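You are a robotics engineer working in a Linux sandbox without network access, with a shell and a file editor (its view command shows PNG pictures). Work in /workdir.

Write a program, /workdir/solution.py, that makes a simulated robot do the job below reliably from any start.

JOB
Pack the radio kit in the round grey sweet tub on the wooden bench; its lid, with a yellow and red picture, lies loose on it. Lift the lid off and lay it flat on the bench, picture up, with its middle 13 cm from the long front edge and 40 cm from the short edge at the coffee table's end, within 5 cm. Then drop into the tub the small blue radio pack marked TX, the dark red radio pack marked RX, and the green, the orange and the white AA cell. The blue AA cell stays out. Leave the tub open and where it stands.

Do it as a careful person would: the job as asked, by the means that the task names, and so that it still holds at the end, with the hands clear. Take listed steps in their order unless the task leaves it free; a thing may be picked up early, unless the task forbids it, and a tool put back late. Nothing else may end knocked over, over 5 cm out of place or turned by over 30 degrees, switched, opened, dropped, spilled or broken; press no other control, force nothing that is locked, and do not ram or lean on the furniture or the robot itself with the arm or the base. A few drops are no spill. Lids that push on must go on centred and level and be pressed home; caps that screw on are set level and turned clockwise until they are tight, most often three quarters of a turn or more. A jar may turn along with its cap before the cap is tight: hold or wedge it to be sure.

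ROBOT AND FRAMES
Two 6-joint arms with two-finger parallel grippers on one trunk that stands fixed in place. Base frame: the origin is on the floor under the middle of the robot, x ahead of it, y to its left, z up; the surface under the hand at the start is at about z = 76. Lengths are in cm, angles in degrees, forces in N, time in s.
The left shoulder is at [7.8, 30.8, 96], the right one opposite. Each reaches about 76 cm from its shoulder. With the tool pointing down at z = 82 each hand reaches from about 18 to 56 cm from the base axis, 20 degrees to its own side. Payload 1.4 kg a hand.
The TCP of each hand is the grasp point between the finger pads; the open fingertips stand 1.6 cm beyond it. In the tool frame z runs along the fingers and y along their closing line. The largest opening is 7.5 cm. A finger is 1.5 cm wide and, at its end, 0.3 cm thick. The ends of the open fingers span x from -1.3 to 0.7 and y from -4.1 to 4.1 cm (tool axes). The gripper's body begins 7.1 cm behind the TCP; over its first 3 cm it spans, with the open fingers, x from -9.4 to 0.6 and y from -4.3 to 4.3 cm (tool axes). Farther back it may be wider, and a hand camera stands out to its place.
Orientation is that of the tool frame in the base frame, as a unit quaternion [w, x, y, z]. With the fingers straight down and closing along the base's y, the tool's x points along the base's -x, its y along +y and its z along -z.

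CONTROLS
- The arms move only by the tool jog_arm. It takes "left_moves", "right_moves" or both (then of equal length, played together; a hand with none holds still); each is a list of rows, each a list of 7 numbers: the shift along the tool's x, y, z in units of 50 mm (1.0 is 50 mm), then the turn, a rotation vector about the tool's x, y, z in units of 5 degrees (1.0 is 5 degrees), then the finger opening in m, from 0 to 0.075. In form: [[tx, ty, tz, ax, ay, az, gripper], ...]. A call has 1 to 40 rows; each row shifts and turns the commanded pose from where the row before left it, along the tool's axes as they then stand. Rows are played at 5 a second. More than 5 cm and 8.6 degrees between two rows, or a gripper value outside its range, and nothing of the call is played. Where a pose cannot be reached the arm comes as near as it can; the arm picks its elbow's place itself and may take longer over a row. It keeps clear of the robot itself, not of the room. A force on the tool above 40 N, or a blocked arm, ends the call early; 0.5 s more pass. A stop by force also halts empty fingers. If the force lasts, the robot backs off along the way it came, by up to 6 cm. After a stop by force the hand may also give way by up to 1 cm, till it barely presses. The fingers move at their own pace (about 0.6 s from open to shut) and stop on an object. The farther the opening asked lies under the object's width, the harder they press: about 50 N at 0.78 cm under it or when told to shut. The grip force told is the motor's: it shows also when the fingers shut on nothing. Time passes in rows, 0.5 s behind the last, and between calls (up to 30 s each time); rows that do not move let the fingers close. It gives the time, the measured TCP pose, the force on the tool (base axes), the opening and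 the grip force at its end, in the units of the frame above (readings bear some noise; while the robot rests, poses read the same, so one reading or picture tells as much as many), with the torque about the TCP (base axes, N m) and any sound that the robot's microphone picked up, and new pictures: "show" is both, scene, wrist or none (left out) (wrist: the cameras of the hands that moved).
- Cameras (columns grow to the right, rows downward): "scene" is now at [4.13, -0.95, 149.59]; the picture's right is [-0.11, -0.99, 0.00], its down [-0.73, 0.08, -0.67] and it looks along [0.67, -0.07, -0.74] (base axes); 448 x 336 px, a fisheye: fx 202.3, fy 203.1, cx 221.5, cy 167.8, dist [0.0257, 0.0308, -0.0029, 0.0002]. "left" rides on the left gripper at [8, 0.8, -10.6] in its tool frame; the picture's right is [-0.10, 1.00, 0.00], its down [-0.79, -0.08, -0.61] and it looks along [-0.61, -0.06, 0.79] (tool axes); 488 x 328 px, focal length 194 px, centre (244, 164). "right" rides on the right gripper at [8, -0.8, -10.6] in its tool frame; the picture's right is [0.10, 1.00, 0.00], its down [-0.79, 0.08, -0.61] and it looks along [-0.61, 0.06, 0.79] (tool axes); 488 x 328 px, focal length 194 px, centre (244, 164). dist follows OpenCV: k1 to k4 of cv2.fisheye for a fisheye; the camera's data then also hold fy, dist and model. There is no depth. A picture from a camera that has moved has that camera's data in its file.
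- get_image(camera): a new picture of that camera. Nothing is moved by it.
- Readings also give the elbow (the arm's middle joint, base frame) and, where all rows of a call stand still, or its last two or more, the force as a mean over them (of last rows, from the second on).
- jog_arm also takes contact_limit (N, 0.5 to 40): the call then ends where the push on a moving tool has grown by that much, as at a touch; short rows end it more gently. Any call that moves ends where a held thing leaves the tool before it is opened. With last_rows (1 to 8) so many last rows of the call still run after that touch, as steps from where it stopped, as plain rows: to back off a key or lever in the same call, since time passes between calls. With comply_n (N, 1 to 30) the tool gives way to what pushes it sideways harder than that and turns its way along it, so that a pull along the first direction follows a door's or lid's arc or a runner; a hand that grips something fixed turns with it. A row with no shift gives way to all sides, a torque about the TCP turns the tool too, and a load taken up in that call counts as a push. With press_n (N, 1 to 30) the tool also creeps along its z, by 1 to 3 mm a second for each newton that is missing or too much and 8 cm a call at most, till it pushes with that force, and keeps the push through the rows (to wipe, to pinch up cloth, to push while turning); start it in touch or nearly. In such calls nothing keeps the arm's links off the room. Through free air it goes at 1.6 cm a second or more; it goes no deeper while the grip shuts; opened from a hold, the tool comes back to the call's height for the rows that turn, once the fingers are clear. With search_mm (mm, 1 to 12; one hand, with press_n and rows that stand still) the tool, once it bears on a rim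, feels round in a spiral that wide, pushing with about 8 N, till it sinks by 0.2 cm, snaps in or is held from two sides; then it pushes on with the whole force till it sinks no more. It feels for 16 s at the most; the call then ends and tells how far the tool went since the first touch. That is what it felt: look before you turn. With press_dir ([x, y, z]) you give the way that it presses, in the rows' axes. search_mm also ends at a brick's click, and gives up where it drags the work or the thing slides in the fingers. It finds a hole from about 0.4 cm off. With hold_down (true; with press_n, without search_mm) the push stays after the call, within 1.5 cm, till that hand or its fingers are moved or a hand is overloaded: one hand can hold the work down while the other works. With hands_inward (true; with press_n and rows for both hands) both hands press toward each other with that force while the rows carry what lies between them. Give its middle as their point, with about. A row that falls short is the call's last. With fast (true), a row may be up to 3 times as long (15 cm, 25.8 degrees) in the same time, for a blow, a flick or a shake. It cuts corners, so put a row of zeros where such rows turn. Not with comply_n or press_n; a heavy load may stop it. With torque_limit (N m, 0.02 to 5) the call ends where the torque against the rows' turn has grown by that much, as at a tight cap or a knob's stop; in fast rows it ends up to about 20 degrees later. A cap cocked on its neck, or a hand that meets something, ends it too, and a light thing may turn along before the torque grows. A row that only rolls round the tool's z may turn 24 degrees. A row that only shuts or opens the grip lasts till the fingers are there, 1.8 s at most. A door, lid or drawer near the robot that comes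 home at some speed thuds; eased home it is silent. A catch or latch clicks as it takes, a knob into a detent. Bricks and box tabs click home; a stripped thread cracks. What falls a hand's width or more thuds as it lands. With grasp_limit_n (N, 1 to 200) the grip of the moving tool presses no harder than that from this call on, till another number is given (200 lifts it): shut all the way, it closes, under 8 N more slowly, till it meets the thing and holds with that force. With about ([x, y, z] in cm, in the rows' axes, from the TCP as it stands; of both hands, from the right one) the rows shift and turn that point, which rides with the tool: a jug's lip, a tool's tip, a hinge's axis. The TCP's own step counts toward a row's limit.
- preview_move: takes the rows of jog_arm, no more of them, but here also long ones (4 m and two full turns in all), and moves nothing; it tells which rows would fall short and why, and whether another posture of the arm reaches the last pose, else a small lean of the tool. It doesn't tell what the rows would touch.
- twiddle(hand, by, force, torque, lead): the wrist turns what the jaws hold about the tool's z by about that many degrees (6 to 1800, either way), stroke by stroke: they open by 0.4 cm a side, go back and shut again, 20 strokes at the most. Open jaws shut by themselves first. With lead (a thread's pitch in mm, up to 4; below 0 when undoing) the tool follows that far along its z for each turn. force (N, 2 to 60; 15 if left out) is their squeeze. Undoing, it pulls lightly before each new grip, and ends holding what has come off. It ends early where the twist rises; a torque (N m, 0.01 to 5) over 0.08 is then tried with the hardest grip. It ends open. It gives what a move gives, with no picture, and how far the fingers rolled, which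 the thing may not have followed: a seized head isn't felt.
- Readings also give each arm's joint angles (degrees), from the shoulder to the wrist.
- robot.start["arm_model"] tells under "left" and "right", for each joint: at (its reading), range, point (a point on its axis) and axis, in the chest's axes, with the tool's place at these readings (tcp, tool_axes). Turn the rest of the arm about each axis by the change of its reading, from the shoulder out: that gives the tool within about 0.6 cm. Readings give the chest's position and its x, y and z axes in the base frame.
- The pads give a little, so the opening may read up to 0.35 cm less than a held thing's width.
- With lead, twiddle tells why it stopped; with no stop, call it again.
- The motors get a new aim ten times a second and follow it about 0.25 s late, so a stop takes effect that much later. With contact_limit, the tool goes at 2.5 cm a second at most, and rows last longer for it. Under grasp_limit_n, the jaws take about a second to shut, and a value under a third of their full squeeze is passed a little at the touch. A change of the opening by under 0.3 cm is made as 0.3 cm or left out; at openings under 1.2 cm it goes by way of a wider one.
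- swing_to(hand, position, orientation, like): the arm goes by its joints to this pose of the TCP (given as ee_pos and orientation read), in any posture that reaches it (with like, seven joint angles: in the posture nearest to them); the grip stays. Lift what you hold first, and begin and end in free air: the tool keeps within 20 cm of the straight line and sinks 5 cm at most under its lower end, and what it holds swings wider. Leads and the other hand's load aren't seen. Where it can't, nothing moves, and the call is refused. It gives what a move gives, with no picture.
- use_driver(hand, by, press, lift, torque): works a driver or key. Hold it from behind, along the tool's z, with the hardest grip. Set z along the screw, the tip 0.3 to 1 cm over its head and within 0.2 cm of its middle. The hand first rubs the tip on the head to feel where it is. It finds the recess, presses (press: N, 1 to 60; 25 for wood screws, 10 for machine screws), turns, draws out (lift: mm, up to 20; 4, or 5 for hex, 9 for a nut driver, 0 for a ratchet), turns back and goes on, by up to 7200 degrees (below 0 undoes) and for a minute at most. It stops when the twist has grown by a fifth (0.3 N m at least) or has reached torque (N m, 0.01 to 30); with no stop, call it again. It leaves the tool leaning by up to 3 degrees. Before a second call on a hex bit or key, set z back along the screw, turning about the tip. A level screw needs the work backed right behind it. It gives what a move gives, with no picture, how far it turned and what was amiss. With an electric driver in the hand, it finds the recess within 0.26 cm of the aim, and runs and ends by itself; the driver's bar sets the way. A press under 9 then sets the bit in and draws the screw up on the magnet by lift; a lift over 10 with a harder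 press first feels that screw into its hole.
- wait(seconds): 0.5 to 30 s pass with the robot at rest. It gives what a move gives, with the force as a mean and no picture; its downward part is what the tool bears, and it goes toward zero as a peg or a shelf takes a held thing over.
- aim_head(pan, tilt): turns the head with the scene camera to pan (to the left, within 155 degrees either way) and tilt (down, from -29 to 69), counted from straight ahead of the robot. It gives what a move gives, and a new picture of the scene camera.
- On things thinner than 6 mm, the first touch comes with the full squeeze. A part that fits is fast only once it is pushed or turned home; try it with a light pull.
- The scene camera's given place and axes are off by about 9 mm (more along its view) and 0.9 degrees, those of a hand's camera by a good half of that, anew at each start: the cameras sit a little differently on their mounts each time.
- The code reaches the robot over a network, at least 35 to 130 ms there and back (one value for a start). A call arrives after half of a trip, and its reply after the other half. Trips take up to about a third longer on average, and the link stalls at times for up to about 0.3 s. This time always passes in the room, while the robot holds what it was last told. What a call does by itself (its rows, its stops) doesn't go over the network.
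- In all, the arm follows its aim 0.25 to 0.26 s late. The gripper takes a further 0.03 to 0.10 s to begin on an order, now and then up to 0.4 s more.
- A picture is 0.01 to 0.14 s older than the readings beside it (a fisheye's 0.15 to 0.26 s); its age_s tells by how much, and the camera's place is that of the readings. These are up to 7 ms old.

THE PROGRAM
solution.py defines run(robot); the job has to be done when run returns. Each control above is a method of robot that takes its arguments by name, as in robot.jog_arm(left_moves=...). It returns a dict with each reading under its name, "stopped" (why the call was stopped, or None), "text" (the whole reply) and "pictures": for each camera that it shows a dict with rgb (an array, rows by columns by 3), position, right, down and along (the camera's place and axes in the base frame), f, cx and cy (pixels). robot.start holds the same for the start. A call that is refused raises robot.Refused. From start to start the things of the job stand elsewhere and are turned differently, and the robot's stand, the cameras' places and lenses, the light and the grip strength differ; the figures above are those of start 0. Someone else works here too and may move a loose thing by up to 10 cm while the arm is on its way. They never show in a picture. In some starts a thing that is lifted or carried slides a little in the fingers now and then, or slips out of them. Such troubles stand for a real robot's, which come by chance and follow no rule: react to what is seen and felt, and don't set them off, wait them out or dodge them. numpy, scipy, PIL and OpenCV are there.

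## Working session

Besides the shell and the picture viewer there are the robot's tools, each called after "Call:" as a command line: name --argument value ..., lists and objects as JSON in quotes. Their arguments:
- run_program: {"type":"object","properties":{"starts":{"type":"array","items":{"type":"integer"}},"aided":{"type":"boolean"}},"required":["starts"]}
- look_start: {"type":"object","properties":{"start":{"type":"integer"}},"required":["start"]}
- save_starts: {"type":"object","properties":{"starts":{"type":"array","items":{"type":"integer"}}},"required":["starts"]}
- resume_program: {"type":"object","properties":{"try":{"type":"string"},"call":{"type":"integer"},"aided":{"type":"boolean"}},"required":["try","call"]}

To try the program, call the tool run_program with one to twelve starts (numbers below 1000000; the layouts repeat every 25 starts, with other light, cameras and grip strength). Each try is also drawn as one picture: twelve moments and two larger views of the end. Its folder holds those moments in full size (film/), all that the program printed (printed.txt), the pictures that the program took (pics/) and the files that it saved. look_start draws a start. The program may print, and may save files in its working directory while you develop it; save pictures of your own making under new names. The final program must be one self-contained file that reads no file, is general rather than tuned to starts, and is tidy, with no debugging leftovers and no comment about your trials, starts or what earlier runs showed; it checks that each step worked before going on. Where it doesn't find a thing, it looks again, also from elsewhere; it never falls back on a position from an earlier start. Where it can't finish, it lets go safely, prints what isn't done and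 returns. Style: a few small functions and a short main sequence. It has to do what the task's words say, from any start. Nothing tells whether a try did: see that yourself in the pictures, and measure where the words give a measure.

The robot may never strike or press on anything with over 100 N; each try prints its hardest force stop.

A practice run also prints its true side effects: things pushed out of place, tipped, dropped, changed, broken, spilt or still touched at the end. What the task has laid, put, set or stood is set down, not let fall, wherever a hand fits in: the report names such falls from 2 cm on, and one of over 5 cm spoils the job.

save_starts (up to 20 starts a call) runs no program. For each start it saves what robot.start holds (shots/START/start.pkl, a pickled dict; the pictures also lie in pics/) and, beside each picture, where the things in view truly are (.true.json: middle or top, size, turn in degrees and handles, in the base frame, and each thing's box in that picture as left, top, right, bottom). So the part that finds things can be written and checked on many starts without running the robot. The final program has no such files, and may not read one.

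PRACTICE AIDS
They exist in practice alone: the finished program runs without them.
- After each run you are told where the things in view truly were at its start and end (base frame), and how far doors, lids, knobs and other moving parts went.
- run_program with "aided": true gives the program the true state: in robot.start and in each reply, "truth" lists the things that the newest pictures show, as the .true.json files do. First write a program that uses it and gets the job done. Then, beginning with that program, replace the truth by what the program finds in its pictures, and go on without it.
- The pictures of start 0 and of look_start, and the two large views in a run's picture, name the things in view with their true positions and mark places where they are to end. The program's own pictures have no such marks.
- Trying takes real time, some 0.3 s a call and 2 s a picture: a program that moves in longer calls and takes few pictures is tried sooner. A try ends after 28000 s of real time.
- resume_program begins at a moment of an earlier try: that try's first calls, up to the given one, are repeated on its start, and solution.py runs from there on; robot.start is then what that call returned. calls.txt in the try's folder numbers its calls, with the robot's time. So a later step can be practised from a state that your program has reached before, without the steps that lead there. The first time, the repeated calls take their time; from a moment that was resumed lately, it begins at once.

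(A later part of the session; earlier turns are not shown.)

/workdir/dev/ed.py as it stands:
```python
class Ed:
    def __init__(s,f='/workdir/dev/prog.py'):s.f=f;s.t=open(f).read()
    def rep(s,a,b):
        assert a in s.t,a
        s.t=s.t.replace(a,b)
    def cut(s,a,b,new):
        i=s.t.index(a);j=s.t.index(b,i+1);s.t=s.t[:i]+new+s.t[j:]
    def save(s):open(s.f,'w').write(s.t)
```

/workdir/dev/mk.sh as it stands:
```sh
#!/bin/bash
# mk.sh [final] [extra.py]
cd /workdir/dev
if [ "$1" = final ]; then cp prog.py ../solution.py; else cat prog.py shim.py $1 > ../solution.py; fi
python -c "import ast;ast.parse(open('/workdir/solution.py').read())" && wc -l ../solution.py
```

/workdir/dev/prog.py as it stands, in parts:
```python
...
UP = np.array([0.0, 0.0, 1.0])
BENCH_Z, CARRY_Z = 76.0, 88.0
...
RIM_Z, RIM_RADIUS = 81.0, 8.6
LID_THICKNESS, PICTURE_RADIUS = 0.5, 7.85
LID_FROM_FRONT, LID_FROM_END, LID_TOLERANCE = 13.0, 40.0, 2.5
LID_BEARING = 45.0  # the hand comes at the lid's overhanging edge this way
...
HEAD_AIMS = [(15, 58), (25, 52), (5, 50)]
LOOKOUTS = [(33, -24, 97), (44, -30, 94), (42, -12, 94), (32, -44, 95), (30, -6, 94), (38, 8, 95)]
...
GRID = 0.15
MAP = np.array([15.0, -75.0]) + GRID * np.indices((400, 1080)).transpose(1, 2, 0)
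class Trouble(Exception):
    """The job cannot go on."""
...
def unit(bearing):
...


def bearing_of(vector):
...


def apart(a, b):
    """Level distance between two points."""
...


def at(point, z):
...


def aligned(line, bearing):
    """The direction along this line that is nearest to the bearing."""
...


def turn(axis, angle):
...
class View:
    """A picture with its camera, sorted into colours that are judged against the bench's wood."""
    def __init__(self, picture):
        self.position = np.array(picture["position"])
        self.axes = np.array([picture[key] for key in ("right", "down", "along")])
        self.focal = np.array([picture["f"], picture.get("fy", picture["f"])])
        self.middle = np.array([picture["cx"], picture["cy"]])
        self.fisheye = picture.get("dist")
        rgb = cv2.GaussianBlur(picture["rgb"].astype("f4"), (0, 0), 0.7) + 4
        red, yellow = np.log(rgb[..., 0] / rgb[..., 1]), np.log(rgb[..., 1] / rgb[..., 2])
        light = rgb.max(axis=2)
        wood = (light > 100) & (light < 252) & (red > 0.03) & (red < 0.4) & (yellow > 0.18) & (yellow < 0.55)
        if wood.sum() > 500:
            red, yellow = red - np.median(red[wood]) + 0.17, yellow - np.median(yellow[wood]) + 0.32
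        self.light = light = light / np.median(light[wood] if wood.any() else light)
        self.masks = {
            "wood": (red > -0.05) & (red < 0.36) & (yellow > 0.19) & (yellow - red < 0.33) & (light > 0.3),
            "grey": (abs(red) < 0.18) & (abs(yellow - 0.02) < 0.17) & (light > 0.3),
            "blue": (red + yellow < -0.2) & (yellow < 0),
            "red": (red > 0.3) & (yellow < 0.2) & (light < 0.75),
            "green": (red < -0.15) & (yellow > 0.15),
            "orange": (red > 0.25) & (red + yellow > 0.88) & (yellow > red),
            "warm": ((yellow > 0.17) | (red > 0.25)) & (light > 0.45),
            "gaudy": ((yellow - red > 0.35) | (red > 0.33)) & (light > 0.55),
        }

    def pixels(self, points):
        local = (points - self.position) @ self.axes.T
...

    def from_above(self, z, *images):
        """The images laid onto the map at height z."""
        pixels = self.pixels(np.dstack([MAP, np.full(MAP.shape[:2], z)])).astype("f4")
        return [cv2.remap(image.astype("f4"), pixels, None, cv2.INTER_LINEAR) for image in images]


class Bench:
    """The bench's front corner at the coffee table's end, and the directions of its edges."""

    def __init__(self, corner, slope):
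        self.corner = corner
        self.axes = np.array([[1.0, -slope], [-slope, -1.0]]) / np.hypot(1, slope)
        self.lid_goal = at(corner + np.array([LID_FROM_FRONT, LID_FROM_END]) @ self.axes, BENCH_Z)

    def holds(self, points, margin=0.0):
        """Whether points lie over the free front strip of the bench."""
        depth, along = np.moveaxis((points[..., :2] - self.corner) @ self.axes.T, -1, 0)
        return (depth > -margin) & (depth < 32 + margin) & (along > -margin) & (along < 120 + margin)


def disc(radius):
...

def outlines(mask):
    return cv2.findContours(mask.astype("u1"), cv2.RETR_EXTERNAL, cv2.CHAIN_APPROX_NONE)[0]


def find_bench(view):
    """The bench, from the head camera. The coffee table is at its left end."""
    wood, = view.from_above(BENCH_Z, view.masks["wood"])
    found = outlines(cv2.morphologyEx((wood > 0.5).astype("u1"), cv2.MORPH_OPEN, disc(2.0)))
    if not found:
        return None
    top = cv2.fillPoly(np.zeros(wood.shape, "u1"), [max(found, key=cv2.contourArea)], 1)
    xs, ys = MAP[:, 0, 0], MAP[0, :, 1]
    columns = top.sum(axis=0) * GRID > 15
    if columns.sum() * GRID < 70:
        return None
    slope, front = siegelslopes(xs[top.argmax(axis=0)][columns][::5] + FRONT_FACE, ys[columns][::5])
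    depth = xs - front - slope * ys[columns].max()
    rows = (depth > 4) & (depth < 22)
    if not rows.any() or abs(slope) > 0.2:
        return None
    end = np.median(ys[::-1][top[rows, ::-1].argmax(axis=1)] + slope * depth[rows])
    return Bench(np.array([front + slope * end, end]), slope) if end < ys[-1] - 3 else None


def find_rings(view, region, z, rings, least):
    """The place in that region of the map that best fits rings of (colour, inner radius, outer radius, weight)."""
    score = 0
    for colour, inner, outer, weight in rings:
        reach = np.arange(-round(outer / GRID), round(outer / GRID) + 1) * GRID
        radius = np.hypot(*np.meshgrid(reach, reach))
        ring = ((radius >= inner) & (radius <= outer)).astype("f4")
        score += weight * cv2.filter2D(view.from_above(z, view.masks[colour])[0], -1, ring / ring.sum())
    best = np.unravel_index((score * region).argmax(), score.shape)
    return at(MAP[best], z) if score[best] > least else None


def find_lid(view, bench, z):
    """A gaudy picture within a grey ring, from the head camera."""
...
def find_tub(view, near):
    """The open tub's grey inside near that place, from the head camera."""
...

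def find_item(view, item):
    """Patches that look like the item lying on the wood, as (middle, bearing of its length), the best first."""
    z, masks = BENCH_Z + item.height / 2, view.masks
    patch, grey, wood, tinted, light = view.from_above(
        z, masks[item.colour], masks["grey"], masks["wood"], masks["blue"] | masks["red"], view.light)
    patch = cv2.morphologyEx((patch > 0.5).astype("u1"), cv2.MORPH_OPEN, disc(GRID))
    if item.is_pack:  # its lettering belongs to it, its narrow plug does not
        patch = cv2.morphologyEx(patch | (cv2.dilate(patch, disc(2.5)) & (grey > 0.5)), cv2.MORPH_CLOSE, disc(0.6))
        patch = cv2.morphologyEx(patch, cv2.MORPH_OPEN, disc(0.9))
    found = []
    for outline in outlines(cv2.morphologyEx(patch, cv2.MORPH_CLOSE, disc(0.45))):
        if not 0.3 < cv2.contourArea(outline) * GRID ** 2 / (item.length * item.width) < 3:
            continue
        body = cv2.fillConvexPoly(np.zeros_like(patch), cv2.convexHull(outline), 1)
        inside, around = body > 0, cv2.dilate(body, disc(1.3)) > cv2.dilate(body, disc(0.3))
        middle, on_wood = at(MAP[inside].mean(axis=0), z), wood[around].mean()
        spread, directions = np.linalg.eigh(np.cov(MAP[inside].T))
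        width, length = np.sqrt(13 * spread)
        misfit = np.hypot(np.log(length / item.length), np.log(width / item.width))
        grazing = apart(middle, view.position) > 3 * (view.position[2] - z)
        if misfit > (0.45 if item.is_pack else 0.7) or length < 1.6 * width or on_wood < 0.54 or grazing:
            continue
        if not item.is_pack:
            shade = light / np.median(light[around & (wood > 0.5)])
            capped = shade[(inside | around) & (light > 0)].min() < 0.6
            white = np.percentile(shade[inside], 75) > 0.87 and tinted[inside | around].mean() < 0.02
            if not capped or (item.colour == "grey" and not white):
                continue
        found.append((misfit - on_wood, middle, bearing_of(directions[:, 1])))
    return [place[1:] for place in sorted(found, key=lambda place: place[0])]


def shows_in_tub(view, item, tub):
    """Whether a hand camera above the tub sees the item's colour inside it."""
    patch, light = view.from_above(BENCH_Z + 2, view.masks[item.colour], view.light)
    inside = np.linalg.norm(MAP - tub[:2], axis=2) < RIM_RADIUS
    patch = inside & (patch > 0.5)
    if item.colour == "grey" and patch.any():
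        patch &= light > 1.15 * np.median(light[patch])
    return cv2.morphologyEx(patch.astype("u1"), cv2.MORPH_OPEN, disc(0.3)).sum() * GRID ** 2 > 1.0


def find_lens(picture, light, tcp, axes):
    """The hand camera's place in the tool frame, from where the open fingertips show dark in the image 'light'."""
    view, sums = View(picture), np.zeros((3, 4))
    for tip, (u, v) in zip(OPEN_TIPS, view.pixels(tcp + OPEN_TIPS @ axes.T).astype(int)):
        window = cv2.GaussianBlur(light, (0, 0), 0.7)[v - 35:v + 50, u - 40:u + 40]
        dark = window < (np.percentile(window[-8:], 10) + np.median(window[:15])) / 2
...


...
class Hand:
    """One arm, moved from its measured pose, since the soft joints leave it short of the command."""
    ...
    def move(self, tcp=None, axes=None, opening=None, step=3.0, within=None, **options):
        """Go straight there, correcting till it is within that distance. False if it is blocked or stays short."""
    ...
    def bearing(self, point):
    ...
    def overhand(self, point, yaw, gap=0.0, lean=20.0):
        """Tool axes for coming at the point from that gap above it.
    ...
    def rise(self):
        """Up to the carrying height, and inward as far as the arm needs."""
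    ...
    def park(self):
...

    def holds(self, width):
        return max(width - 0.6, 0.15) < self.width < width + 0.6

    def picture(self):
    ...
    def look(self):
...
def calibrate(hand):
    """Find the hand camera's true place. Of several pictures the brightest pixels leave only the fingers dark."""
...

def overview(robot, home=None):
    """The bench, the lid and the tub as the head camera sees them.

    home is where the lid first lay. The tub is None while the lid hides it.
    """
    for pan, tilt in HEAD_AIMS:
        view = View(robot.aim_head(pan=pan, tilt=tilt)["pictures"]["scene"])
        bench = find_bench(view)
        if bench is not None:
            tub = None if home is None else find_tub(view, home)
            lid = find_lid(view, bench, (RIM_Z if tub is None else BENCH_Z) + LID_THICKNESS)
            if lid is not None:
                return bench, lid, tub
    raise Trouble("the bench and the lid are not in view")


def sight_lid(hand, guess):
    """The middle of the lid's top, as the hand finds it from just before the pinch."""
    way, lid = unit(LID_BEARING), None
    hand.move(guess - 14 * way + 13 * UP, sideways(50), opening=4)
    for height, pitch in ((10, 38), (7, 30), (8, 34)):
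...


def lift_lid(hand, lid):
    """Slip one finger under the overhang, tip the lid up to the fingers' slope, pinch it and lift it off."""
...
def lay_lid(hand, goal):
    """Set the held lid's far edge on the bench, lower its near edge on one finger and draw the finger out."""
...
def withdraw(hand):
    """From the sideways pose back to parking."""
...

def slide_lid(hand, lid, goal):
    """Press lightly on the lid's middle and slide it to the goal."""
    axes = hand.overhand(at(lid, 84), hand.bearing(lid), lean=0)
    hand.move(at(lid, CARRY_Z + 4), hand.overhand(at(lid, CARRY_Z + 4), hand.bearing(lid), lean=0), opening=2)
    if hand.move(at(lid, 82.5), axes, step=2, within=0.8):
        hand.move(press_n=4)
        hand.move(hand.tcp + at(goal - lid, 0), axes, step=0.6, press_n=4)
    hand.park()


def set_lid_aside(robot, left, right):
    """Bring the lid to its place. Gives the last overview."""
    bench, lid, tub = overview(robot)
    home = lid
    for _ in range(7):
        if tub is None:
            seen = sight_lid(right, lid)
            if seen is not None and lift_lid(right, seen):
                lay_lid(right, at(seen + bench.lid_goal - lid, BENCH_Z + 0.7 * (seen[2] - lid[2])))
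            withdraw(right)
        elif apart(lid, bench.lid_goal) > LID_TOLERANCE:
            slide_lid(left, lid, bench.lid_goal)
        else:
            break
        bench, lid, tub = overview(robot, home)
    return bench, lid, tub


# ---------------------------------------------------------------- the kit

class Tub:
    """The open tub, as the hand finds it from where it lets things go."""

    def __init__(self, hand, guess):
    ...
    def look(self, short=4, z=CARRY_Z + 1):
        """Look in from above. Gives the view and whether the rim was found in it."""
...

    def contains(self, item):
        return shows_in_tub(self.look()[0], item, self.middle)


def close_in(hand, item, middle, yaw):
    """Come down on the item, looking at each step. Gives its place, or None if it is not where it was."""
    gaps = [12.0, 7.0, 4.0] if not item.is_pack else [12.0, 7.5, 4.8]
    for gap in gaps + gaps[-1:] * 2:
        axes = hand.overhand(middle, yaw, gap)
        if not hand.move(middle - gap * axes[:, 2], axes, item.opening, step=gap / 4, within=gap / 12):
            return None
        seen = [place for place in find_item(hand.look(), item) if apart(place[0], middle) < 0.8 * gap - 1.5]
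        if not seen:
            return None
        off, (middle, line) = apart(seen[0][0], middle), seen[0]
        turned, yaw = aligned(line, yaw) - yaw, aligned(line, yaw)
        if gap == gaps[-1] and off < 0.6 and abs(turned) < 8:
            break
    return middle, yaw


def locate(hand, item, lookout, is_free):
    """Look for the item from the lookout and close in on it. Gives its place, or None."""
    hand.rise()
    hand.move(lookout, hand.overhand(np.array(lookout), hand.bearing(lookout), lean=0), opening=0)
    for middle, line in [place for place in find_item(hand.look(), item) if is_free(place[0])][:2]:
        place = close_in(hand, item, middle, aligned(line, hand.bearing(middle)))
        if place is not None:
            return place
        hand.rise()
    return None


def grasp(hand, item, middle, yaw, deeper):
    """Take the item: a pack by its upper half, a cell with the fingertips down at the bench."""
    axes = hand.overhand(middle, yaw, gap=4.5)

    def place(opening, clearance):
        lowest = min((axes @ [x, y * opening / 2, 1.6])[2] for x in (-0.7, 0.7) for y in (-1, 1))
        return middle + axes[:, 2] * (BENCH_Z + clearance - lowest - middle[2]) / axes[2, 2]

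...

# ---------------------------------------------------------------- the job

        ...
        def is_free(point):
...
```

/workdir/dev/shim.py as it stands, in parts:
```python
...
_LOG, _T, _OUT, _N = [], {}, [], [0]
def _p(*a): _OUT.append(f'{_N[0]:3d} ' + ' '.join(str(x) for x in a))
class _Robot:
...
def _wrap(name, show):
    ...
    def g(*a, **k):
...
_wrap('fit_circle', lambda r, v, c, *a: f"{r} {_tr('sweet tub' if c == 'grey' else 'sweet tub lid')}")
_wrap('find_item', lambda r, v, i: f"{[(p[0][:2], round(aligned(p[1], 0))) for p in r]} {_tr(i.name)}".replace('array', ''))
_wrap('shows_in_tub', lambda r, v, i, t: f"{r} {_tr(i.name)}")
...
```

View /tmp/m2.png

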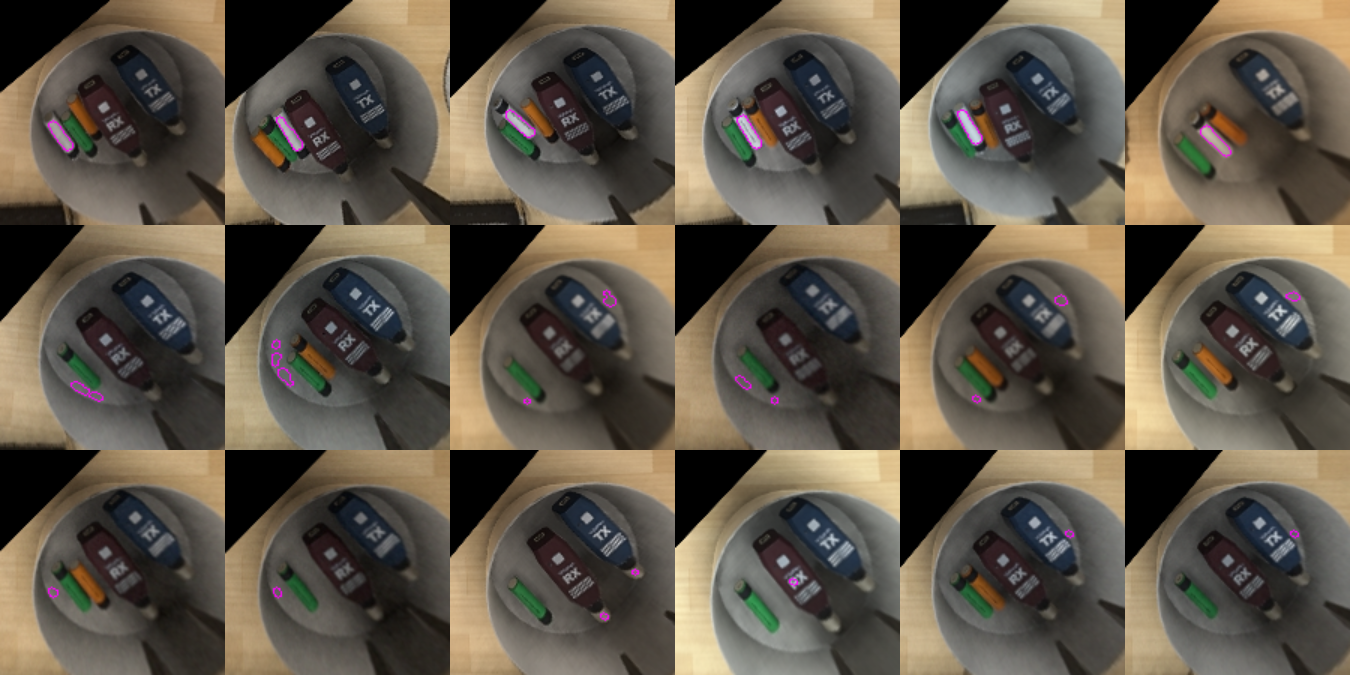

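```bash
cd /workdir/dev; python - <<'E'
from ed import Ed
e=Ed()
e.cut("def shows_in_tub(","def find_lens(",'''def shows_in_tub(view, item, tub):
    """Whether a hand camera above the tub sees the item's colour inside it."""
    patch, tinted = view.areas(BENCH_Z + 1.5, item.colour, "tinted")
    patch &= np.linalg.norm(MAP - tub[:2], axis=2) < RIM_RADIUS
    if item.colour == "grey" and patch.any():  # brighter than the tub around it, and not a pack's lettering
        light = view.from_above(BENCH_Z + 1.5, view.light)
        shade = np.maximum(cv2.dilate(cv2.erode(light * patch, disc(0.9)), disc(3)), np.median(light[patch > 0]))
        patch &= (light > 1.3 * shade) & (closed(opened(tinted, GRID), 1.0) == 0)
    return any(cv2.contourArea(outline) * GRID ** 2 > 0.9 for outline in outlines(opened(patch, 0.3)))


''')
e.cut("    def from_above(","class Bench",'''    def from_above(self, z, image):
        """The image laid onto the map at height z."""
        pixels = self.pixels(np.dstack([MAP, np.full(MAP.shape[:2], z)])).astype("f4")
        return cv2.remap(image.astype("f4"), pixels, None, cv2.INTER_LINEAR)

    def areas(self, z, *colours):
        """Where these colours lie on the map at height z."""
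        layers = self.from_above(z, np.dstack([self.masks[colour] for colour in colours]))
        return np.moveaxis(np.atleast_3d(layers) > 0.5, -1, 0).astype("u1", order="C")


''')
e.rep('''            "gaudy": ((yellow - red > 0.35) | (red > 0.33)) & (light > 0.55),
        }
''','''            "gaudy": ((yellow - red > 0.35) | (red > 0.33)) & (light > 0.55),
        }
        self.masks["tinted"] = self.masks["blue"] | self.masks["red"]
''')
e.rep('''def outlines(mask):''','''def opened(mask, radius):
    """The mask without its parts that are narrower than a disc of that radius."""
    return cv2.morphologyEx(mask, cv2.MORPH_OPEN, disc(radius))


def closed(mask, radius):
    """The mask with its gaps filled that are narrower than a disc of that radius."""
    return cv2.morphologyEx(mask, cv2.MORPH_CLOSE, disc(radius))


def outlines(mask):''')
e.rep('''    wood, = view.from_above(BENCH_Z, view.masks["wood"])
    found = outlines(cv2.morphologyEx((wood > 0.5).astype("u1"), cv2.MORPH_OPEN, disc(2.0)))
''','''    wood, = view.areas(BENCH_Z, "wood")
    found = outlines(opened(wood, 2.0))
''')
e.rep("view.from_above(z, view.masks[colour])[0], -1","view.from_above(z, view.masks[colour]), -1")
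e.cut("def find_item(","        if not 0.3 < cv2",'''def find_item(view, item, tub):
    """Patches that look like the item lying on the wood, as (middle, bearing of its length), the best first."""
    z = BENCH_Z + item.height / 2
    patch, grey, wood, tinted = view.areas(z, item.colour, "grey", "wood", "tinted")
    light = view.from_above(z, view.light)
    wall = cv2.dilate(opened(grey, 1.8), disc(GRID)) & (np.linalg.norm(MAP - tub[:2], axis=2) < RIM_RADIUS + 8)
    patch = opened(patch & ~wall, GRID)
    if item.is_pack:  # its lettering belongs to it, its narrow plug does not
        patch = opened(closed(patch | (cv2.dilate(patch, disc(2.5)) & grey & ~wall), 0.6), 0.9)
    found = []
    for outline in outlines(closed(patch, 0.45)):
''')
e.rep("wood[around].mean()","(wood | wall)[around].mean()")
e.rep("on_wood < 0.54 or grazing:","on_wood < 0.54 or grazing or not wood[around].any():")
e.rep("light[around & (wood > 0.5)]","light[around & (wood > 0)]")
e.rep('''    def holds(self, width):
        return max(width - 0.6, 0.15) < self.width < width + 0.6
''','''    def holds(self, *widths):
        """Whether the shut fingers have stopped on something of about these widths."""
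        return self.opening == 0 and max(min(widths) - 0.6, 0.15) < self.width < max(widths) + 0.6
''')
e.cut("    def contains(self, item):","# ---------------------------------------------------------------- the job",'''    def contains(self, item):
        return shows_in_tub(self.look()[0], item, self.middle)

    def clearance(self, point, opening):
        """The shift that keeps open fingers above this point outside the rim."""
        lack = RIM_RADIUS + opening / 2 + 1.7 - apart(point, self.middle)
        return np.clip(lack, 0, 3) * unit(bearing_of(point - self.middle))


def close_in(hand, item, tub, middle, yaw):
    """Come down on the item, looking at each step. Gives its place, or None if it is not where it was."""
    gaps = [12.0, 7.5, 4.8] if item.is_pack else [12.0, 7.0, 4.0]
    for gap in gaps + gaps[-1:] * 2:
        axes = hand.overhand(middle, yaw, gap)
        hover = middle - gap * axes[:, 2] + tub.clearance(middle, item.opening)
        if not hand.move(hover, axes, item.opening, step=gap / 4, within=gap / 12):
            return None
        seen = [place for place in find_item(hand.look(), item, tub.middle) if apart(place[0], middle) < 0.8 * gap - 1.5]
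        if not seen:
            return None
        off, (middle, line) = apart(seen[0][0], middle), seen[0]
        turned, yaw = aligned(line, yaw) - yaw, aligned(line, yaw)
        if gap == gaps[-1] and off < 0.6 and abs(turned) < 8:
            break
    return middle, yaw


def locate(hand, item, tub, lookout, is_free):
    """Look for the item from the lookout and close in on it. Gives its place, or None."""
    hand.rise()
    hand.move(lookout, hand.overhand(np.array(lookout), hand.bearing(lookout), lean=0), opening=0)
    for middle, line in [place for place in find_item(hand.look(), item, tub.middle) if is_free(place[0])][:2]:
        place = close_in(hand, item, tub, middle, aligned(line, hand.bearing(middle)))
        if place is not None:
            return place
        hand.rise()
    return None


def grasp(hand, item, tub, middle, yaw, deeper):
    """Take the item: a pack by its upper half, a cell with the fingertips down at the bench."""
    axes = hand.overhand(middle, yaw, gap=4.5)

    def place(opening, height):
        lowest = min((axes @ [x, y * opening / 2, 1.6])[2] for x in (-0.7, 0.7) for y in (-1, 1))
        return middle + axes[:, 2] * (BENCH_Z + height - lowest - middle[2]) / axes[2, 2]

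    aside = tub.clearance(middle, item.opening)
    if aside.any():  # come in from the side, below the rim
        hover = place(item.opening, (item.height + RIM_Z - BENCH_Z) / 2)
        hand.move(hover + aside, axes, step=0.6, within=0.4)
        hand.move(hover, axes, step=0.4, within=0.4)
    if item.is_pack:
        reached = hand.move(place(item.opening, 0.7 - deeper), axes, step=0.6, within=0.5)
    else:
        reached = (hand.move(place(item.opening, 0.5), axes, step=0.6, within=0.4)
                   and hand.move(place(2.2, -0.35 - deeper), axes, opening=2.2, step=0.4))
    if reached:
        hand.move(opening=0, grasp_limit_n=25)
    if not hand.holds(item.width, item.height):
        hand.move(opening=item.opening)
    hand.rise()
    return hand.holds(item.width, item.height)


def put_in(hand, item, tub):
    """Lower the held item to its berth in the tub and let it go. False if it was lost on the way."""
    tub.look()
    left, short, z = item.berth
    berth = at(tub.middle + left * unit(tub.yaw + 90) - short * unit(tub.yaw), z)
    axes = hand.overhand(at(berth, 85), tub.yaw)
    tcp = berth - axes[:, 2] * (1.2 if item.is_pack else 0.7)
    hand.move(at(tcp, 85), axes, step=1.5, within=0.4)
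    held = hand.holds(item.width, item.height)
    if held:
        hand.move(tcp, axes, step=0.6)
        hand.move(opening=item.width + 1.0)
    hand.rise()
    return held


def pack(hand, item, tub, is_free):
    """Get one item into the tub, trying again if it is moved, missed or lost."""
    misses = unseen = 0
    for lookout in LOOKOUTS * 3:
        place = locate(hand, item, tub, lookout, is_free)
        unseen = unseen + 1 if place is None else 0
        if unseen > len(LOOKOUTS):
            break
        if place is None:
            continue
        if not grasp(hand, item, tub, *place, deeper=0.3 * min(misses, 2)):
            misses += 1
        elif put_in(hand, item, tub) and tub.contains(item):
            return True
    return tub.contains(item)


''')
e.cut("def overview(","def sight_lid(",'''def overview(robot, home=None):
    """The bench, the lid and the tub as the head camera sees them.

    home is where the lid first lay. The tub is None while the lid lies on it.
    """
    for pan, tilt in HEAD_AIMS:
        view = View(robot.aim_head(pan=pan, tilt=tilt)["pictures"]["scene"])
        bench = find_bench(view)
        lid = None if bench is None else find_lid(view, bench, RIM_Z + LID_THICKNESS)
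        if lid is None:
            continue
        if home is None or apart(lid, home) < RIM_RADIUS:
            return bench, lid, None
        lid, tub = find_lid(view, bench, BENCH_Z + LID_THICKNESS), find_tub(view, home)
        if lid is not None:
            return bench, lid, home if tub is None else tub
    raise Trouble("the bench and the lid are not in view")


''')
e.cut("def slide_lid(","# ---------------------------------------------------------------- the kit",'''def slide_lid(hand, lid, goal):
    """Press lightly on the lid's middle and slide it to the goal."""
    above = at(lid, RIM_Z + 4)
    axes = hand.overhand(above, hand.bearing(lid), lean=0)
    hand.move(above + 7 * UP, hand.overhand(above + 7 * UP, hand.bearing(lid), lean=0), opening=2)
    if hand.move(above, axes, step=2, within=0.8):
        hand.move(press_n=4)
        hand.move(hand.tcp + at(goal - lid, 0), axes, step=0.6, press_n=4)
    hand.park()


def set_lid_aside(robot, left, right):
    """Bring the lid to its place. Gives the last overview."""
    bench, lid, tub = overview(robot)
    home = lid
    overhanging = home - unit(LID_BEARING)
    for _ in range(8):
        if tub is None and apart(lid, overhanging) > 2:
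            slide_lid(left, lid, overhanging)
        elif tub is None:
            seen = sight_lid(right, lid)
            if seen is not None and lift_lid(right, seen):
                lay_lid(right, at(seen + bench.lid_goal - lid, BENCH_Z + 0.7 * (seen[2] - lid[2])))
            withdraw(right)
        elif apart(lid, bench.lid_goal) > LID_TOLERANCE:
            slide_lid(left, lid, bench.lid_goal)
        else:
            break
        bench, lid, tub = overview(robot, home)
    return bench, lid, tub


''')
e.save()
s=Ed('/workdir/dev/shim.py');s.rep("_wrap('find_item', lambda r, v, i:","_wrap('find_item', lambda r, v, i, *a:");s.save()
E
cat > inj.py <<'E'

# ======== development drop injector
_RNG = np.random.default_rng(int(abs(_SEED) ))  if False else None
_ARM = {}
_ga = _Robot.__getattr__
def _drop_rows(hand, rows, when):
    """open the fingers from the first row at which when(tcp) holds"""
    p, R = hand.tcp.copy(), hand.axes.copy()
    for k, r in enumerate(rows):
        p = p + R @ np.array(r[:3]) * 5; R = R @ turn(np.array(r[3:6]), 5)
        if when(p):
            _p('   !! INJECT drop at', p)
            return rows[:k] + [q[:6] + [min(hand.width + 2.5, 7.5) / 100] for q in rows[k:] + rows[-1:] * 2] + rows[-1:] * 3
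_rt = Hand.rows_to
def _rows(s, tcp, axes, step):
    rows = _rt(s, tcp, axes, step)
    if _ARM.get('when') and s.side == 'right' and s.opening == 0 and s.width > 0.2:
        new = _drop_rows(s, rows, _ARM['when'])
        if new: _ARM['when'] = None; return new[:40]
    return rows
Hand.rows_to = _rows
def _rng(robot): return np.random.default_rng(int(abs(sum(robot.start['right_ee_pos']) * 1000)))
E
sed -i '/^_RNG = /d;/^_ga = /d' inj.py
cat inj.py > inj_lid.py; cat >> inj_lid.py <<'E'
def _run(robot):
    left, right = Hand(robot, "left"), Hand(robot, "right"); g = _rng(robot)
    left.park(); calibrate(right)
    l0 = np.array(_T['sweet tub lid']['centre']); u = g.uniform(-10, 22); print('drop at', u)
    _ARM['when'] = (lambda p: p[2] > l0[2] + 10 + 0.4 * u - 0.5) if u < 0 else (lambda p: p[1] + 5 - l0[1] > u)
    bench, lid, tub = set_lid_aside(robot, left, right)
    print(lid - bench.lid_goal, tub)
    right.look()
E
./mk.sh inj_lid.py; python t15.py
```

```text
759 ../solution.py
[(('blue', False, False), 33), (('blue', True, True), 159), (('fit', False), 7), (('fit', True), 192), (('green', False, False), 100), (('green', True, False), 6), (('green', True, True), 86), (('grey', False, False), 164), (('grey', True, True), 28), (('orange', False, False), 133), (('orange', True, False), 2), (('orange', True, True), 57), (('red', False, False), 70), (('red', True, True), 122)]
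[('010_start27', 140, 'green', False), ('013_start41', 144, 'green', False), ('014_start51', 145, 'green', False), ('014_start53', 148, 'green', False), ('014_start54', 153, 'orange', False), ('014_start55', 149, 'green', False), ('014_start58', 156, 'orange', False), ('014_start59', 140, 'green', False)]
```

Call:
run_program --starts '[25,26,27,28,29,30]' --aided true

```text
start 25: the program ran to its end; ended at 160 s after 75 calls; force stops 0; side effects: sweet tub/cap was dropped, not set down; sweet tub lid was let fall 7 cm into its place; picture: runs/015_start25/film.png
truly, at the start (base frame, cm): sweet tub lid middle [40.7, 4.0, 81.3], turned -90.0 degrees; green AA cell middle [32.1, -17.9, 76.7], turned 62.0 degrees; sweet tub middle [43.0, 5.0, 78.5], turned -90.0 degrees; orange AA cell middle [44.5, -24.5, 76.7], turned -150.0 degrees; white AA cell middle [32.5, -26.4, 76.7], turned 111.0 degrees; radio receiver middle [43.5, -12.0, 77.3], turned -90.0 degrees; radio transmitter middle [31.5, -12.0, 77.3], turned -90.0 degrees; radio transmitter power button middle [28.4, -12.0, 78.7], slid to -0.0 (shut 0.0, open 0.2); copy button middle [57.4, -17.1, 79.9], slid to -0.0 (shut 0.0, open 0.2); backup drive power switch middle [59.6, -14.2, 80.0], turned to -12.0 degrees (shut -12.0, open 12.0); card backup drive middle [59.5, -17.5, 77.8], turned -101.0 degrees; red memory card middle [61.3, -17.9, 79.5], turned -101.0 degrees; cable test button middle [58.6, 42.0, 80.5], slid to -0.0 (shut 0.0, open 0.2); erase button middle [59.4, -7.3, 80.5], slid to -0.0 (shut 0.0, open 0.2); cell test button middle [62.0, -31.4, 78.5], slid to -0.0 (shut 0.0, open 0.2); stop button middle [59.0, -4.7, 80.5], slid to -0.0 (shut 0.0, open 0.2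)
truly, at the end (base frame, cm): sweet tub lid middle [41.0, 23.3, 76.2], turned -95.0 degrees; test bench top [63.5, -5.0, 76.0], turned -90.0 degrees; green AA cell middle [32.1, -17.9, 76.7], turned 62.0 degrees; sweet tub middle [42.9, 5.4, 78.5], turned -90.0 degrees; orange AA cell middle [44.5, -24.5, 76.7], turned -150.0 degrees; white AA cell middle [32.5, -26.4, 76.7], turned 111.0 degrees; radio receiver middle [43.5, -12.0, 77.3], turned -90.0 degrees; radio transmitter middle [31.5, -12.0, 77.3], turned -90.0 degrees; blue AA cell middle [58.0, -45.8, 76.7], turned -55.0 degrees; clear adapter pack middle [61.5, -57.5, 76.8], turned -99.0 degrees; cell test button middle [62.0, -31.4, 78.5], slid to -0.0 (shut 0.0, open 0.2); sponge middle [61.5, -69.0, 77.6]; cell tester middle [63.5, -29.5, 77.6], turned -80.0 degrees
truly, parts that move: radio transmitter power button slides from 0 (shut) to 2 (open) mm: -0 at the start, -0 to -0 on the way, -0 at the end; copy button slides from 0 (shut) to 2 (open) mm: -0 at the start, -0 to -0 on the way, -0 at the end; backup drive power switch turns from -12 (shut) to 12 (open) degrees: -12 at the start, -12 to -12 on the way, -12 at the end; cable test button slides from 0 (shut) to 2 (open) mm: -0 at the start, -0 to -0 on the way, -0 at the end; erase button slides from 0 (shut) to 2 (open) mm: -0 at the start, -0 to -0 on the way, -0 at the end; cell test button slides from 0 (shut) to 2 (open) mm: -0 at the start, -0 to -0 on the way, -0 at the end; stop button slides from 0 (shut) to 2 (open) mm: -0 at the start, -0 to -0 on the way, -0 at the end; record button slides from 0 (shut) to 2 (open) mm: -0 at the start, -0 to -0 on the way, -0 at the end
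drop at 13.177911700154507
[ 0.88 -6.98  0.5 ] [42.    5.55 81.  ]

start 26: the program ran to its end; ended at 88 s after 49 calls; force stops 0; side effects: none; picture: runs/015_start26/film.png
truly, at the start (base frame, cm): sweet tub lid middle [40.7, 4.0, 81.3], turned -90.0 degrees; green AA cell middle [30.3, -16.4, 76.7], turned -76.0 degrees; sweet tub middle [43.0, 5.0, 78.5], turned -90.0 degrees; white AA cell middle [43.9, -24.9, 76.7], turned 34.0 degrees; radio receiver middle [43.5, -12.0, 77.3], turned -90.0 degrees; radio transmitter middle [31.5, -12.0, 77.3], turned -90.0 degrees; radio transmitter power button middle [28.4, -12.0, 78.7], slid to -0.0 (shut 0.0, open 0.2); copy button middle [57.4, -17.1, 79.9], slid to -0.0 (shut 0.0, open 0.2); cable test button middle [58.6, 42.0, 80.5], slid to -0.0 (shut 0.0, open 0.2); backup drive power switch middle [59.6, -14.2, 80.0], turned to -12.0 degrees (shut -12.0, open 12.0); erase button middle [59.4, -7.3, 80.5], slid to -0.0 (shut 0.0, open 0.2); card backup drive middle [59.5, -17.5, 77.8], turned -101.0 degrees; stop button middle [59.0, -4.7, 80.5], slid to -0.0 (shut 0.0, open 0.2); red memory card middle [61.3, -17.9, 79.5], turned -101.0 degrees; cable tester power switch middle [59.9, 53.1, 80.6], turned to -12.0 degrees (shut -12.0, open 12.0); record button middle [58.6, -2.1, 80.5], slid to -0.0 (shut 0.0, open 0.2)
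truly, at the end (base frame, cm): sweet tub lid middle [41.1, 29.7, 76.2], turned -87.0 degrees; test bench top [63.5, -5.0, 76.0], turned -90.0 degrees; green AA cell middle [30.3, -16.4, 76.7], turned -76.0 degrees; sweet tub middle [43.6, 7.2, 78.5], turned -82.0 degrees; orange AA cell middle [52.8, -33.9, 76.7], turned -158.0 degrees; white AA cell middle [43.9, -24.9, 76.7], turned 34.0 degrees; radio receiver middle [43.5, -12.0, 77.3], turned -90.0 degrees; radio transmitter middle [31.5, -12.0, 77.3], turned -90.0 degrees; blue AA cell middle [58.0, -45.8, 76.7], turned -55.0 degrees; clear adapter pack middle [61.5, -57.5, 76.8], turned -99.0 degrees; cell test button middle [62.0, -31.4, 78.5], slid to -0.0 (shut 0.0, open 0.2); sponge middle [61.5, -69.0, 77.6]; cell tester middle [63.5, -29.5, 77.6], turned -80.0 degrees
truly, parts that move: radio transmitter power button slides from 0 (shut) to 2 (open) mm: -0 at the start, -0 to -0 on the way, -0 at the end; copy button slides from 0 (shut) to 2 (open) mm: -0 at the start, -0 to -0 on the way, -0 at the end; cable test button slides from 0 (shut) to 2 (open) mm: -0 at the start, -0 to -0 on the way, -0 at the end; backup drive power switch turns from -12 (shut) to 12 (open) degrees: -12 at the start, -12 to -12 on the way, -12 at the end; erase button slides from 0 (shut) to 2 (open) mm: -0 at the start, -0 to -0 on the way, -0 at the end; stop button slides from 0 (shut) to 2 (open) mm: -0 at the start, -0 to -0 on the way, -0 at the end; cable tester power switch turns from -12 (shut) to 12 (open) degrees: -12 at the start, -12 to -12 on the way, -12 at the end; record button slides from 0 (shut) to 2 (open) mm: -0 at the start, -0 to -0 on the way, -0 at the end
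drop at -0.023642774907514763
[ 0.63 -0.59  0.5 ] [41.85  8.25 81.  ]

start 27: the program ran to its end; ended at 162 s after 82 calls; force stops 0; side effects: none; picture: runs/015_start27/film.png
truly, at the start (base frame, cm): sweet tub lid middle [45.7, 4.0, 81.3], turned -90.0 degrees; green AA cell middle [37.8, -23.3, 76.7], turned -129.0 degrees; sweet tub middle [48.0, 5.0, 78.5], turned -90.0 degrees; orange AA cell middle [51.2, -31.1, 76.7], turned -92.0 degrees; white AA cell middle [36.6, -30.2, 76.7], turned -176.0 degrees; radio receiver middle [48.5, -12.0, 77.3], turned -90.0 degrees; radio transmitter middle [36.5, -12.0, 77.3], turned -90.0 degrees; cable test button middle [63.6, 42.0, 80.5], slid to -0.0 (shut 0.0, open 0.2); backup drive power switch middle [64.6, -14.2, 80.0], turned to -12.0 degrees (shut -12.0, open 12.0); card backup drive middle [64.5, -17.5, 77.8], turned -101.0 degrees; red memory card middle [66.3, -17.9, 79.5], turned -101.0 degrees; tone generator power switch middle [63.4, 26.7, 80.4], turned to -12.0 degrees (shut -12.0, open 12.0); cable tester power switch middle [64.9, 53.1, 80.6], turned to -12.0 degrees (shut -12.0, open 12.0); erase button middle [64.4, -7.3, 80.5], slid to -0.0 (shut 0.0, open 0.2); stop button middle [64.0, -4.7, 80.5], slid to -0.0 (shut 0.0, open 0.2); cable tester middle [67.2, 47.0, 78.2], turned -97.0 degrees
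truly, at the end (base frame, cm): sweet tub lid middle [44.6, 26.2, 76.2], turned -111.0 degrees; test bench top [68.5, -5.0, 76.0], turned -90.0 degrees; green AA cell middle [37.8, -23.3, 76.7], turned -129.0 degrees; sweet tub middle [48.0, 5.1, 78.5], turned -90.0 degrees; orange AA cell middle [51.2, -31.1, 76.7], turned -92.0 degrees; white AA cell middle [36.6, -30.2, 76.7], turned -176.0 degrees; radio receiver middle [48.5, -12.0, 77.3], turned -90.0 degrees; radio transmitter middle [36.5, -12.0, 77.3], turned -90.0 degrees; blue AA cell middle [63.0, -45.8, 76.7], turned -55.0 degrees; clear adapter pack middle [66.5, -57.5, 76.8], turned -99.0 degrees
truly, parts that move: cable test button slides from 0 (shut) to 2 (open) mm: -0 at the start, -0 to -0 on the way, -0 at the end; backup drive power switch turns from -12 (shut) to 12 (open) degrees: -12 at the start, -12 to -12 on the way, -12 at the end; tone generator power switch turns from -12 (shut) to 12 (open) degrees: -12 at the start, -12 to -12 on the way, -12 at the end; cable tester power switch turns from -12 (shut) to 12 (open) degrees: -12 at the start, -12 to -12 on the way, -12 at the end; erase button slides from 0 (shut) to 2 (open) mm: -0 at the start, -0 to -0 on the way, -0 at the end; stop button slides from 0 (shut) to 2 (open) mm: -0 at the start, -0 to -0 on the way, -0 at the end; record button slides from 0 (shut) to 2 (open) mm: -0 at the start, -0 to -0 on the way, -0 at the end; copy button slides from 0 (shut) to 2 (open) mm: -0 at the start, -0 to -0 on the way, -0 at the end
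drop at 19.877984630661032
[-0.15 -2.91  0.5 ] [49.5  2.7 81. ]

start 28: the program ran to its end; ended at 190 s after 81 calls; force stops 0; side effects: sweet tub/cap was dropped, not set down; sweet tub/cap doesn't lie flat; sweet tub lid was let fall 9 cm into its place; picture: runs/015_start28/film.png
truly, at the start (base frame, cm): sweet tub lid middle [45.7, -1.0, 81.3], turned -90.0 degrees; green AA cell middle [43.2, -36.1, 76.7], turned -16.0 degrees; sweet tub middle [48.0, 0.0, 78.5], turned -90.0 degrees; orange AA cell middle [55.3, -28.8, 76.7], turned -64.0 degrees; white AA cell middle [55.9, -19.8, 76.7], turned 17.0 degrees; radio receiver middle [48.5, -17.0, 77.3], turned -90.0 degrees; radio transmitter middle [36.5, -17.0, 77.3], turned -90.0 degrees; backup drive power switch middle [64.6, -19.2, 80.0], turned to -12.0 degrees (shut -12.0, open 12.0); stop button middle [64.0, -9.7, 80.5], slid to -0.0 (shut 0.0, open 0.2); recorder power switch middle [63.3, -4.4, 80.6], turned to -12.0 degrees (shut -12.0, open 12.0); card backup drive middle [64.5, -22.5, 77.8], turned -101.0 degrees; red memory card middle [66.3, -22.9, 79.5], turned -101.0 degrees; pitch knob middle [64.6, 17.5, 80.9], turned to 135.0 degrees (shut 0.0, open 270.0)
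truly, at the end (base frame, cm): sweet tub lid middle [45.6, 12.8, 79.6], turned -73.0 degrees; green AA cell middle [43.2, -36.1, 76.7], turned -16.0 degrees; sweet tub middle [48.0, 0.1, 78.5], turned -90.0 degrees; orange AA cell middle [55.3, -28.8, 76.7], turned -64.0 degrees; white AA cell middle [55.9, -19.8, 76.7], turned 17.0 degrees; radio receiver middle [48.5, -17.0, 77.3], turned -90.0 degrees; radio transmitter middle [36.5, -17.0, 77.3], turned -90.0 degrees; blue AA cell middle [63.0, -50.8, 76.7], turned -55.0 degrees; clear adapter pack middle [66.5, -62.5, 76.8], turned -99.0 degrees; cell test button middle [67.0, -36.4, 78.5], slid to -0.0 (shut 0.0, open 0.2)
truly, parts that move: backup drive power switch turns from -12 (shut) to 12 (open) degrees: -12 at the start, -12 to -12 on the way, -12 at the end; stop button slides from 0 (shut) to 2 (open) mm: -0 at the start, -0 to -0 on the way, -0 at the end; recorder power switch turns from -12 (shut) to 12 (open) degrees: -12 at the start, -12 to -12 on the way, -12 at the end; pitch knob turns from 0 (shut) to 270 (open) degrees: 135 at the start, 135 to 135 on the way, 135 at the end; record button slides from 0 (shut) to 2 (open) mm: -0 at the start, -0 to -0 on the way, -0 at the end; erase button slides from 0 (shut) to 2 (open) mm: -0 at the start, -0 to -0 on the way, -0 at the end; copy button slides from 0 (shut) to 2 (open) mm: -0 at the start, -0 to -0 on the way, -0 at the end; radio transmitter power button slides from 0 (shut) to 2 (open) mm: -0 at the start, -0 to -0 on the way, -0 at the end
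drop at 5.5674601080671025
[  3.32 -12.62   0.5 ] [47.25  0.75 81.  ]

start 29: the program ran to its end; ended at 156 s after 78 calls; force stops 0; side effects: sweet tub/cap was dropped, not set down; sweet tub lid was let fall 8 cm into its place; picture: runs/015_start29/film.png
truly, at the start (base frame, cm): sweet tub lid middle [45.7, 4.0, 81.3], turned -90.0 degrees; green AA cell middle [40.5, -31.6, 76.7], turned 40.0 degrees; sweet tub middle [48.0, 5.0, 78.5], turned -90.0 degrees; orange AA cell middle [40.0, -23.2, 76.7], turned 155.0 degrees; radio receiver middle [48.5, -12.0, 77.3], turned -90.0 degrees; radio transmitter middle [36.5, -12.0, 77.3], turned -90.0 degrees; cable test button middle [63.6, 42.0, 80.5], slid to -0.0 (shut 0.0, open 0.2); copy button middle [62.4, -17.1, 79.9], slid to -0.0 (shut 0.0, open 0.2); backup drive power switch middle [64.6, -14.2, 80.0], turned to -12.0 degrees (shut -12.0, open 12.0); cable tester power switch middle [64.9, 53.1, 80.6], turned to -12.0 degrees (shut -12.0, open 12.0); tone generator power switch middle [63.4, 26.7, 80.4], turned to -12.0 degrees (shut -12.0, open 12.0); card backup drive middle [64.5, -17.5, 77.8], turned -101.0 degrees; erase button middle [64.4, -7.3, 80.5], slid to -0.0 (shut 0.0, open 0.2); stop button middle [64.0, -4.7, 80.5], slid to -0.0 (shut 0.0, open 0.2); red memory card middle [66.3, -17.9, 79.5], turned -101.0 degrees; record button middle [63.6, -2.1, 80.5], slid to -0.0 (shut 0.0, open 0.2)
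truly, at the end (base frame, cm): sweet tub lid middle [44.1, 24.5, 76.2], turned -78.0 degrees; green AA cell middle [40.5, -31.6, 76.7], turned 40.0 degrees; sweet tub middle [48.0, 7.1, 78.5], turned -80.0 degrees; orange AA cell middle [40.0, -23.2, 76.7], turned 155.0 degrees; white AA cell middle [51.2, -34.9, 76.7], turned -3.0 degrees; radio receiver middle [48.5, -12.0, 77.3], turned -90.0 degrees; radio transmitter middle [36.5, -12.0, 77.3], turned -90.0 degrees; clear adapter pack middle [66.5, -57.5, 76.8], turned -99.0 degrees
truly, parts that move: cable test button slides from 0 (shut) to 2 (open) mm: -0 at the start, -0 to -0 on the way, -0 at the end; copy button slides from 0 (shut) to 2 (open) mm: -0 at the start, -0 to -0 on the way, -0 at the end; backup drive power switch turns from -12 (shut) to 12 (open) degrees: -12 at the start, -12 to -12 on the way, -12 at the end; cable tester power switch turns from -12 (shut) to 12 (open) degrees: -12 at the start, -12 to -12 on the way, -12 at the end; tone generator power switch turns from -12 (shut) to 12 (open) degrees: -12 at the start, -12 to -12 on the way, -12 at the end; erase button slides from 0 (shut) to 2 (open) mm: -0 at the start, -0 to -0 on the way, -0 at the end; stop button slides from 0 (shut) to 2 (open) mm: -0 at the start, -0 to -0 on the way, -0 at the end; record button slides from 0 (shut) to 2 (open) mm: -0 at the start, -0 to -0 on the way, -0 at the end
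drop at 15.642829964328335
[-0.77 -4.95  0.5 ] [47.7   8.85 81.  ]

start 30: the program ran to its end; ended at 91 s after 53 calls; force stops 0; side effects: none; picture: runs/015_start30/film.png
truly, at the start (base frame, cm): sweet tub lid middle [40.7, 4.0, 81.3], turned -90.0 degrees; green AA cell middle [28.9, -32.8, 76.7], turned 15.0 degrees; sweet tub middle [43.0, 5.0, 78.5], turned -90.0 degrees; orange AA cell middle [45.1, -32.8, 76.7], turned -142.0 degrees; white AA cell middle [36.5, -30.1, 76.7], turned -21.0 degrees; radio receiver middle [43.5, -12.0, 77.3], turned -90.0 degrees; radio transmitter middle [31.5, -12.0, 77.3], turned -90.0 degrees; radio transmitter power button middle [28.4, -12.0, 78.7], slid to -0.0 (shut 0.0, open 0.2); copy button middle [57.4, -17.1, 79.9], slid to -0.0 (shut 0.0, open 0.2); cable test button middle [58.6, 42.0, 80.5], slid to -0.0 (shut 0.0, open 0.2); card backup drive middle [59.5, -17.5, 77.8], turned -101.0 degrees; backup drive power switch middle [59.6, -14.2, 80.0], turned to -12.0 degrees (shut -12.0, open 12.0); cell test button middle [62.0, -31.4, 78.5], slid to -0.0 (shut 0.0, open 0.2); red memory card middle [61.3, -17.9, 79.5], turned -101.0 degrees; tone generator power switch middle [58.4, 26.7, 80.4], turned to -12.0 degrees (shut -12.0, open 12.0); cable tester power switch middle [59.9, 53.1, 80.6], turned to -12.0 degrees (shut -12.0, open 12.0)
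truly, at the end (base frame, cm): sweet tub lid middle [40.3, 31.5, 76.2], turned -93.0 degrees; test bench top [63.5, -5.0, 76.0], turned -90.0 degrees; green AA cell middle [28.9, -32.8, 76.7], turned 15.0 degrees; sweet tub middle [42.7, 5.6, 78.5], turned -90.0 degrees; orange AA cell middle [45.1, -32.8, 76.7], turned -142.0 degrees; white AA cell middle [36.5, -30.1, 76.7], turned -21.0 degrees; radio receiver middle [43.5, -12.0, 77.3], turned -90.0 degrees; radio transmitter middle [31.5, -12.0, 77.3], turned -90.0 degrees; blue AA cell middle [58.0, -45.8, 76.7], turned -55.0 degrees; clear adapter pack middle [61.5, -57.5, 76.8], turned -99.0 degrees; cell test button middle [62.0, -31.4, 78.5], slid to -0.0 (shut 0.0, open 0.2); sponge middle [61.5, -69.0, 77.6]; cell tester middle [63.5, -29.5, 77.6], turned -80.0 degrees
truly, parts that move: radio transmitter power button slides from 0 (shut) to 2 (open) mm: -0 at the start, -0 to -0 on the way, -0 at the end; copy button slides from 0 (shut) to 2 (open) mm: -0 at the start, -0 to -0 on the way, -0 at the end; cable test button slides from 0 (shut) to 2 (open) mm: -0 at the start, -0 to -0 on the way, -0 at the end; backup drive power switch turns from -12 (shut) to 12 (open) degrees: -12 at the start, -12 to -12 on the way, -12 at the end; cell test button slides from 0 (shut) to 2 (open) mm: -0 at the start, -0 to -0 on the way, -0 at the end; tone generator power switch turns from -12 (shut) to 12 (open) degrees: -12 at the start, -12 to -12 on the way, -12 at the end; cable tester power switch turns from -12 (shut) to 12 (open) degrees: -12 at the start, -12 to -12 on the way, -12 at the end; erase button slides from 0 (shut) to 2 (open) mm: -0 at the start, -0 to -0 on the way, -0 at the end
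drop at -8.123315505839422
[0.66 0.38 0.5 ] [44.4  6.3 81. ]
```

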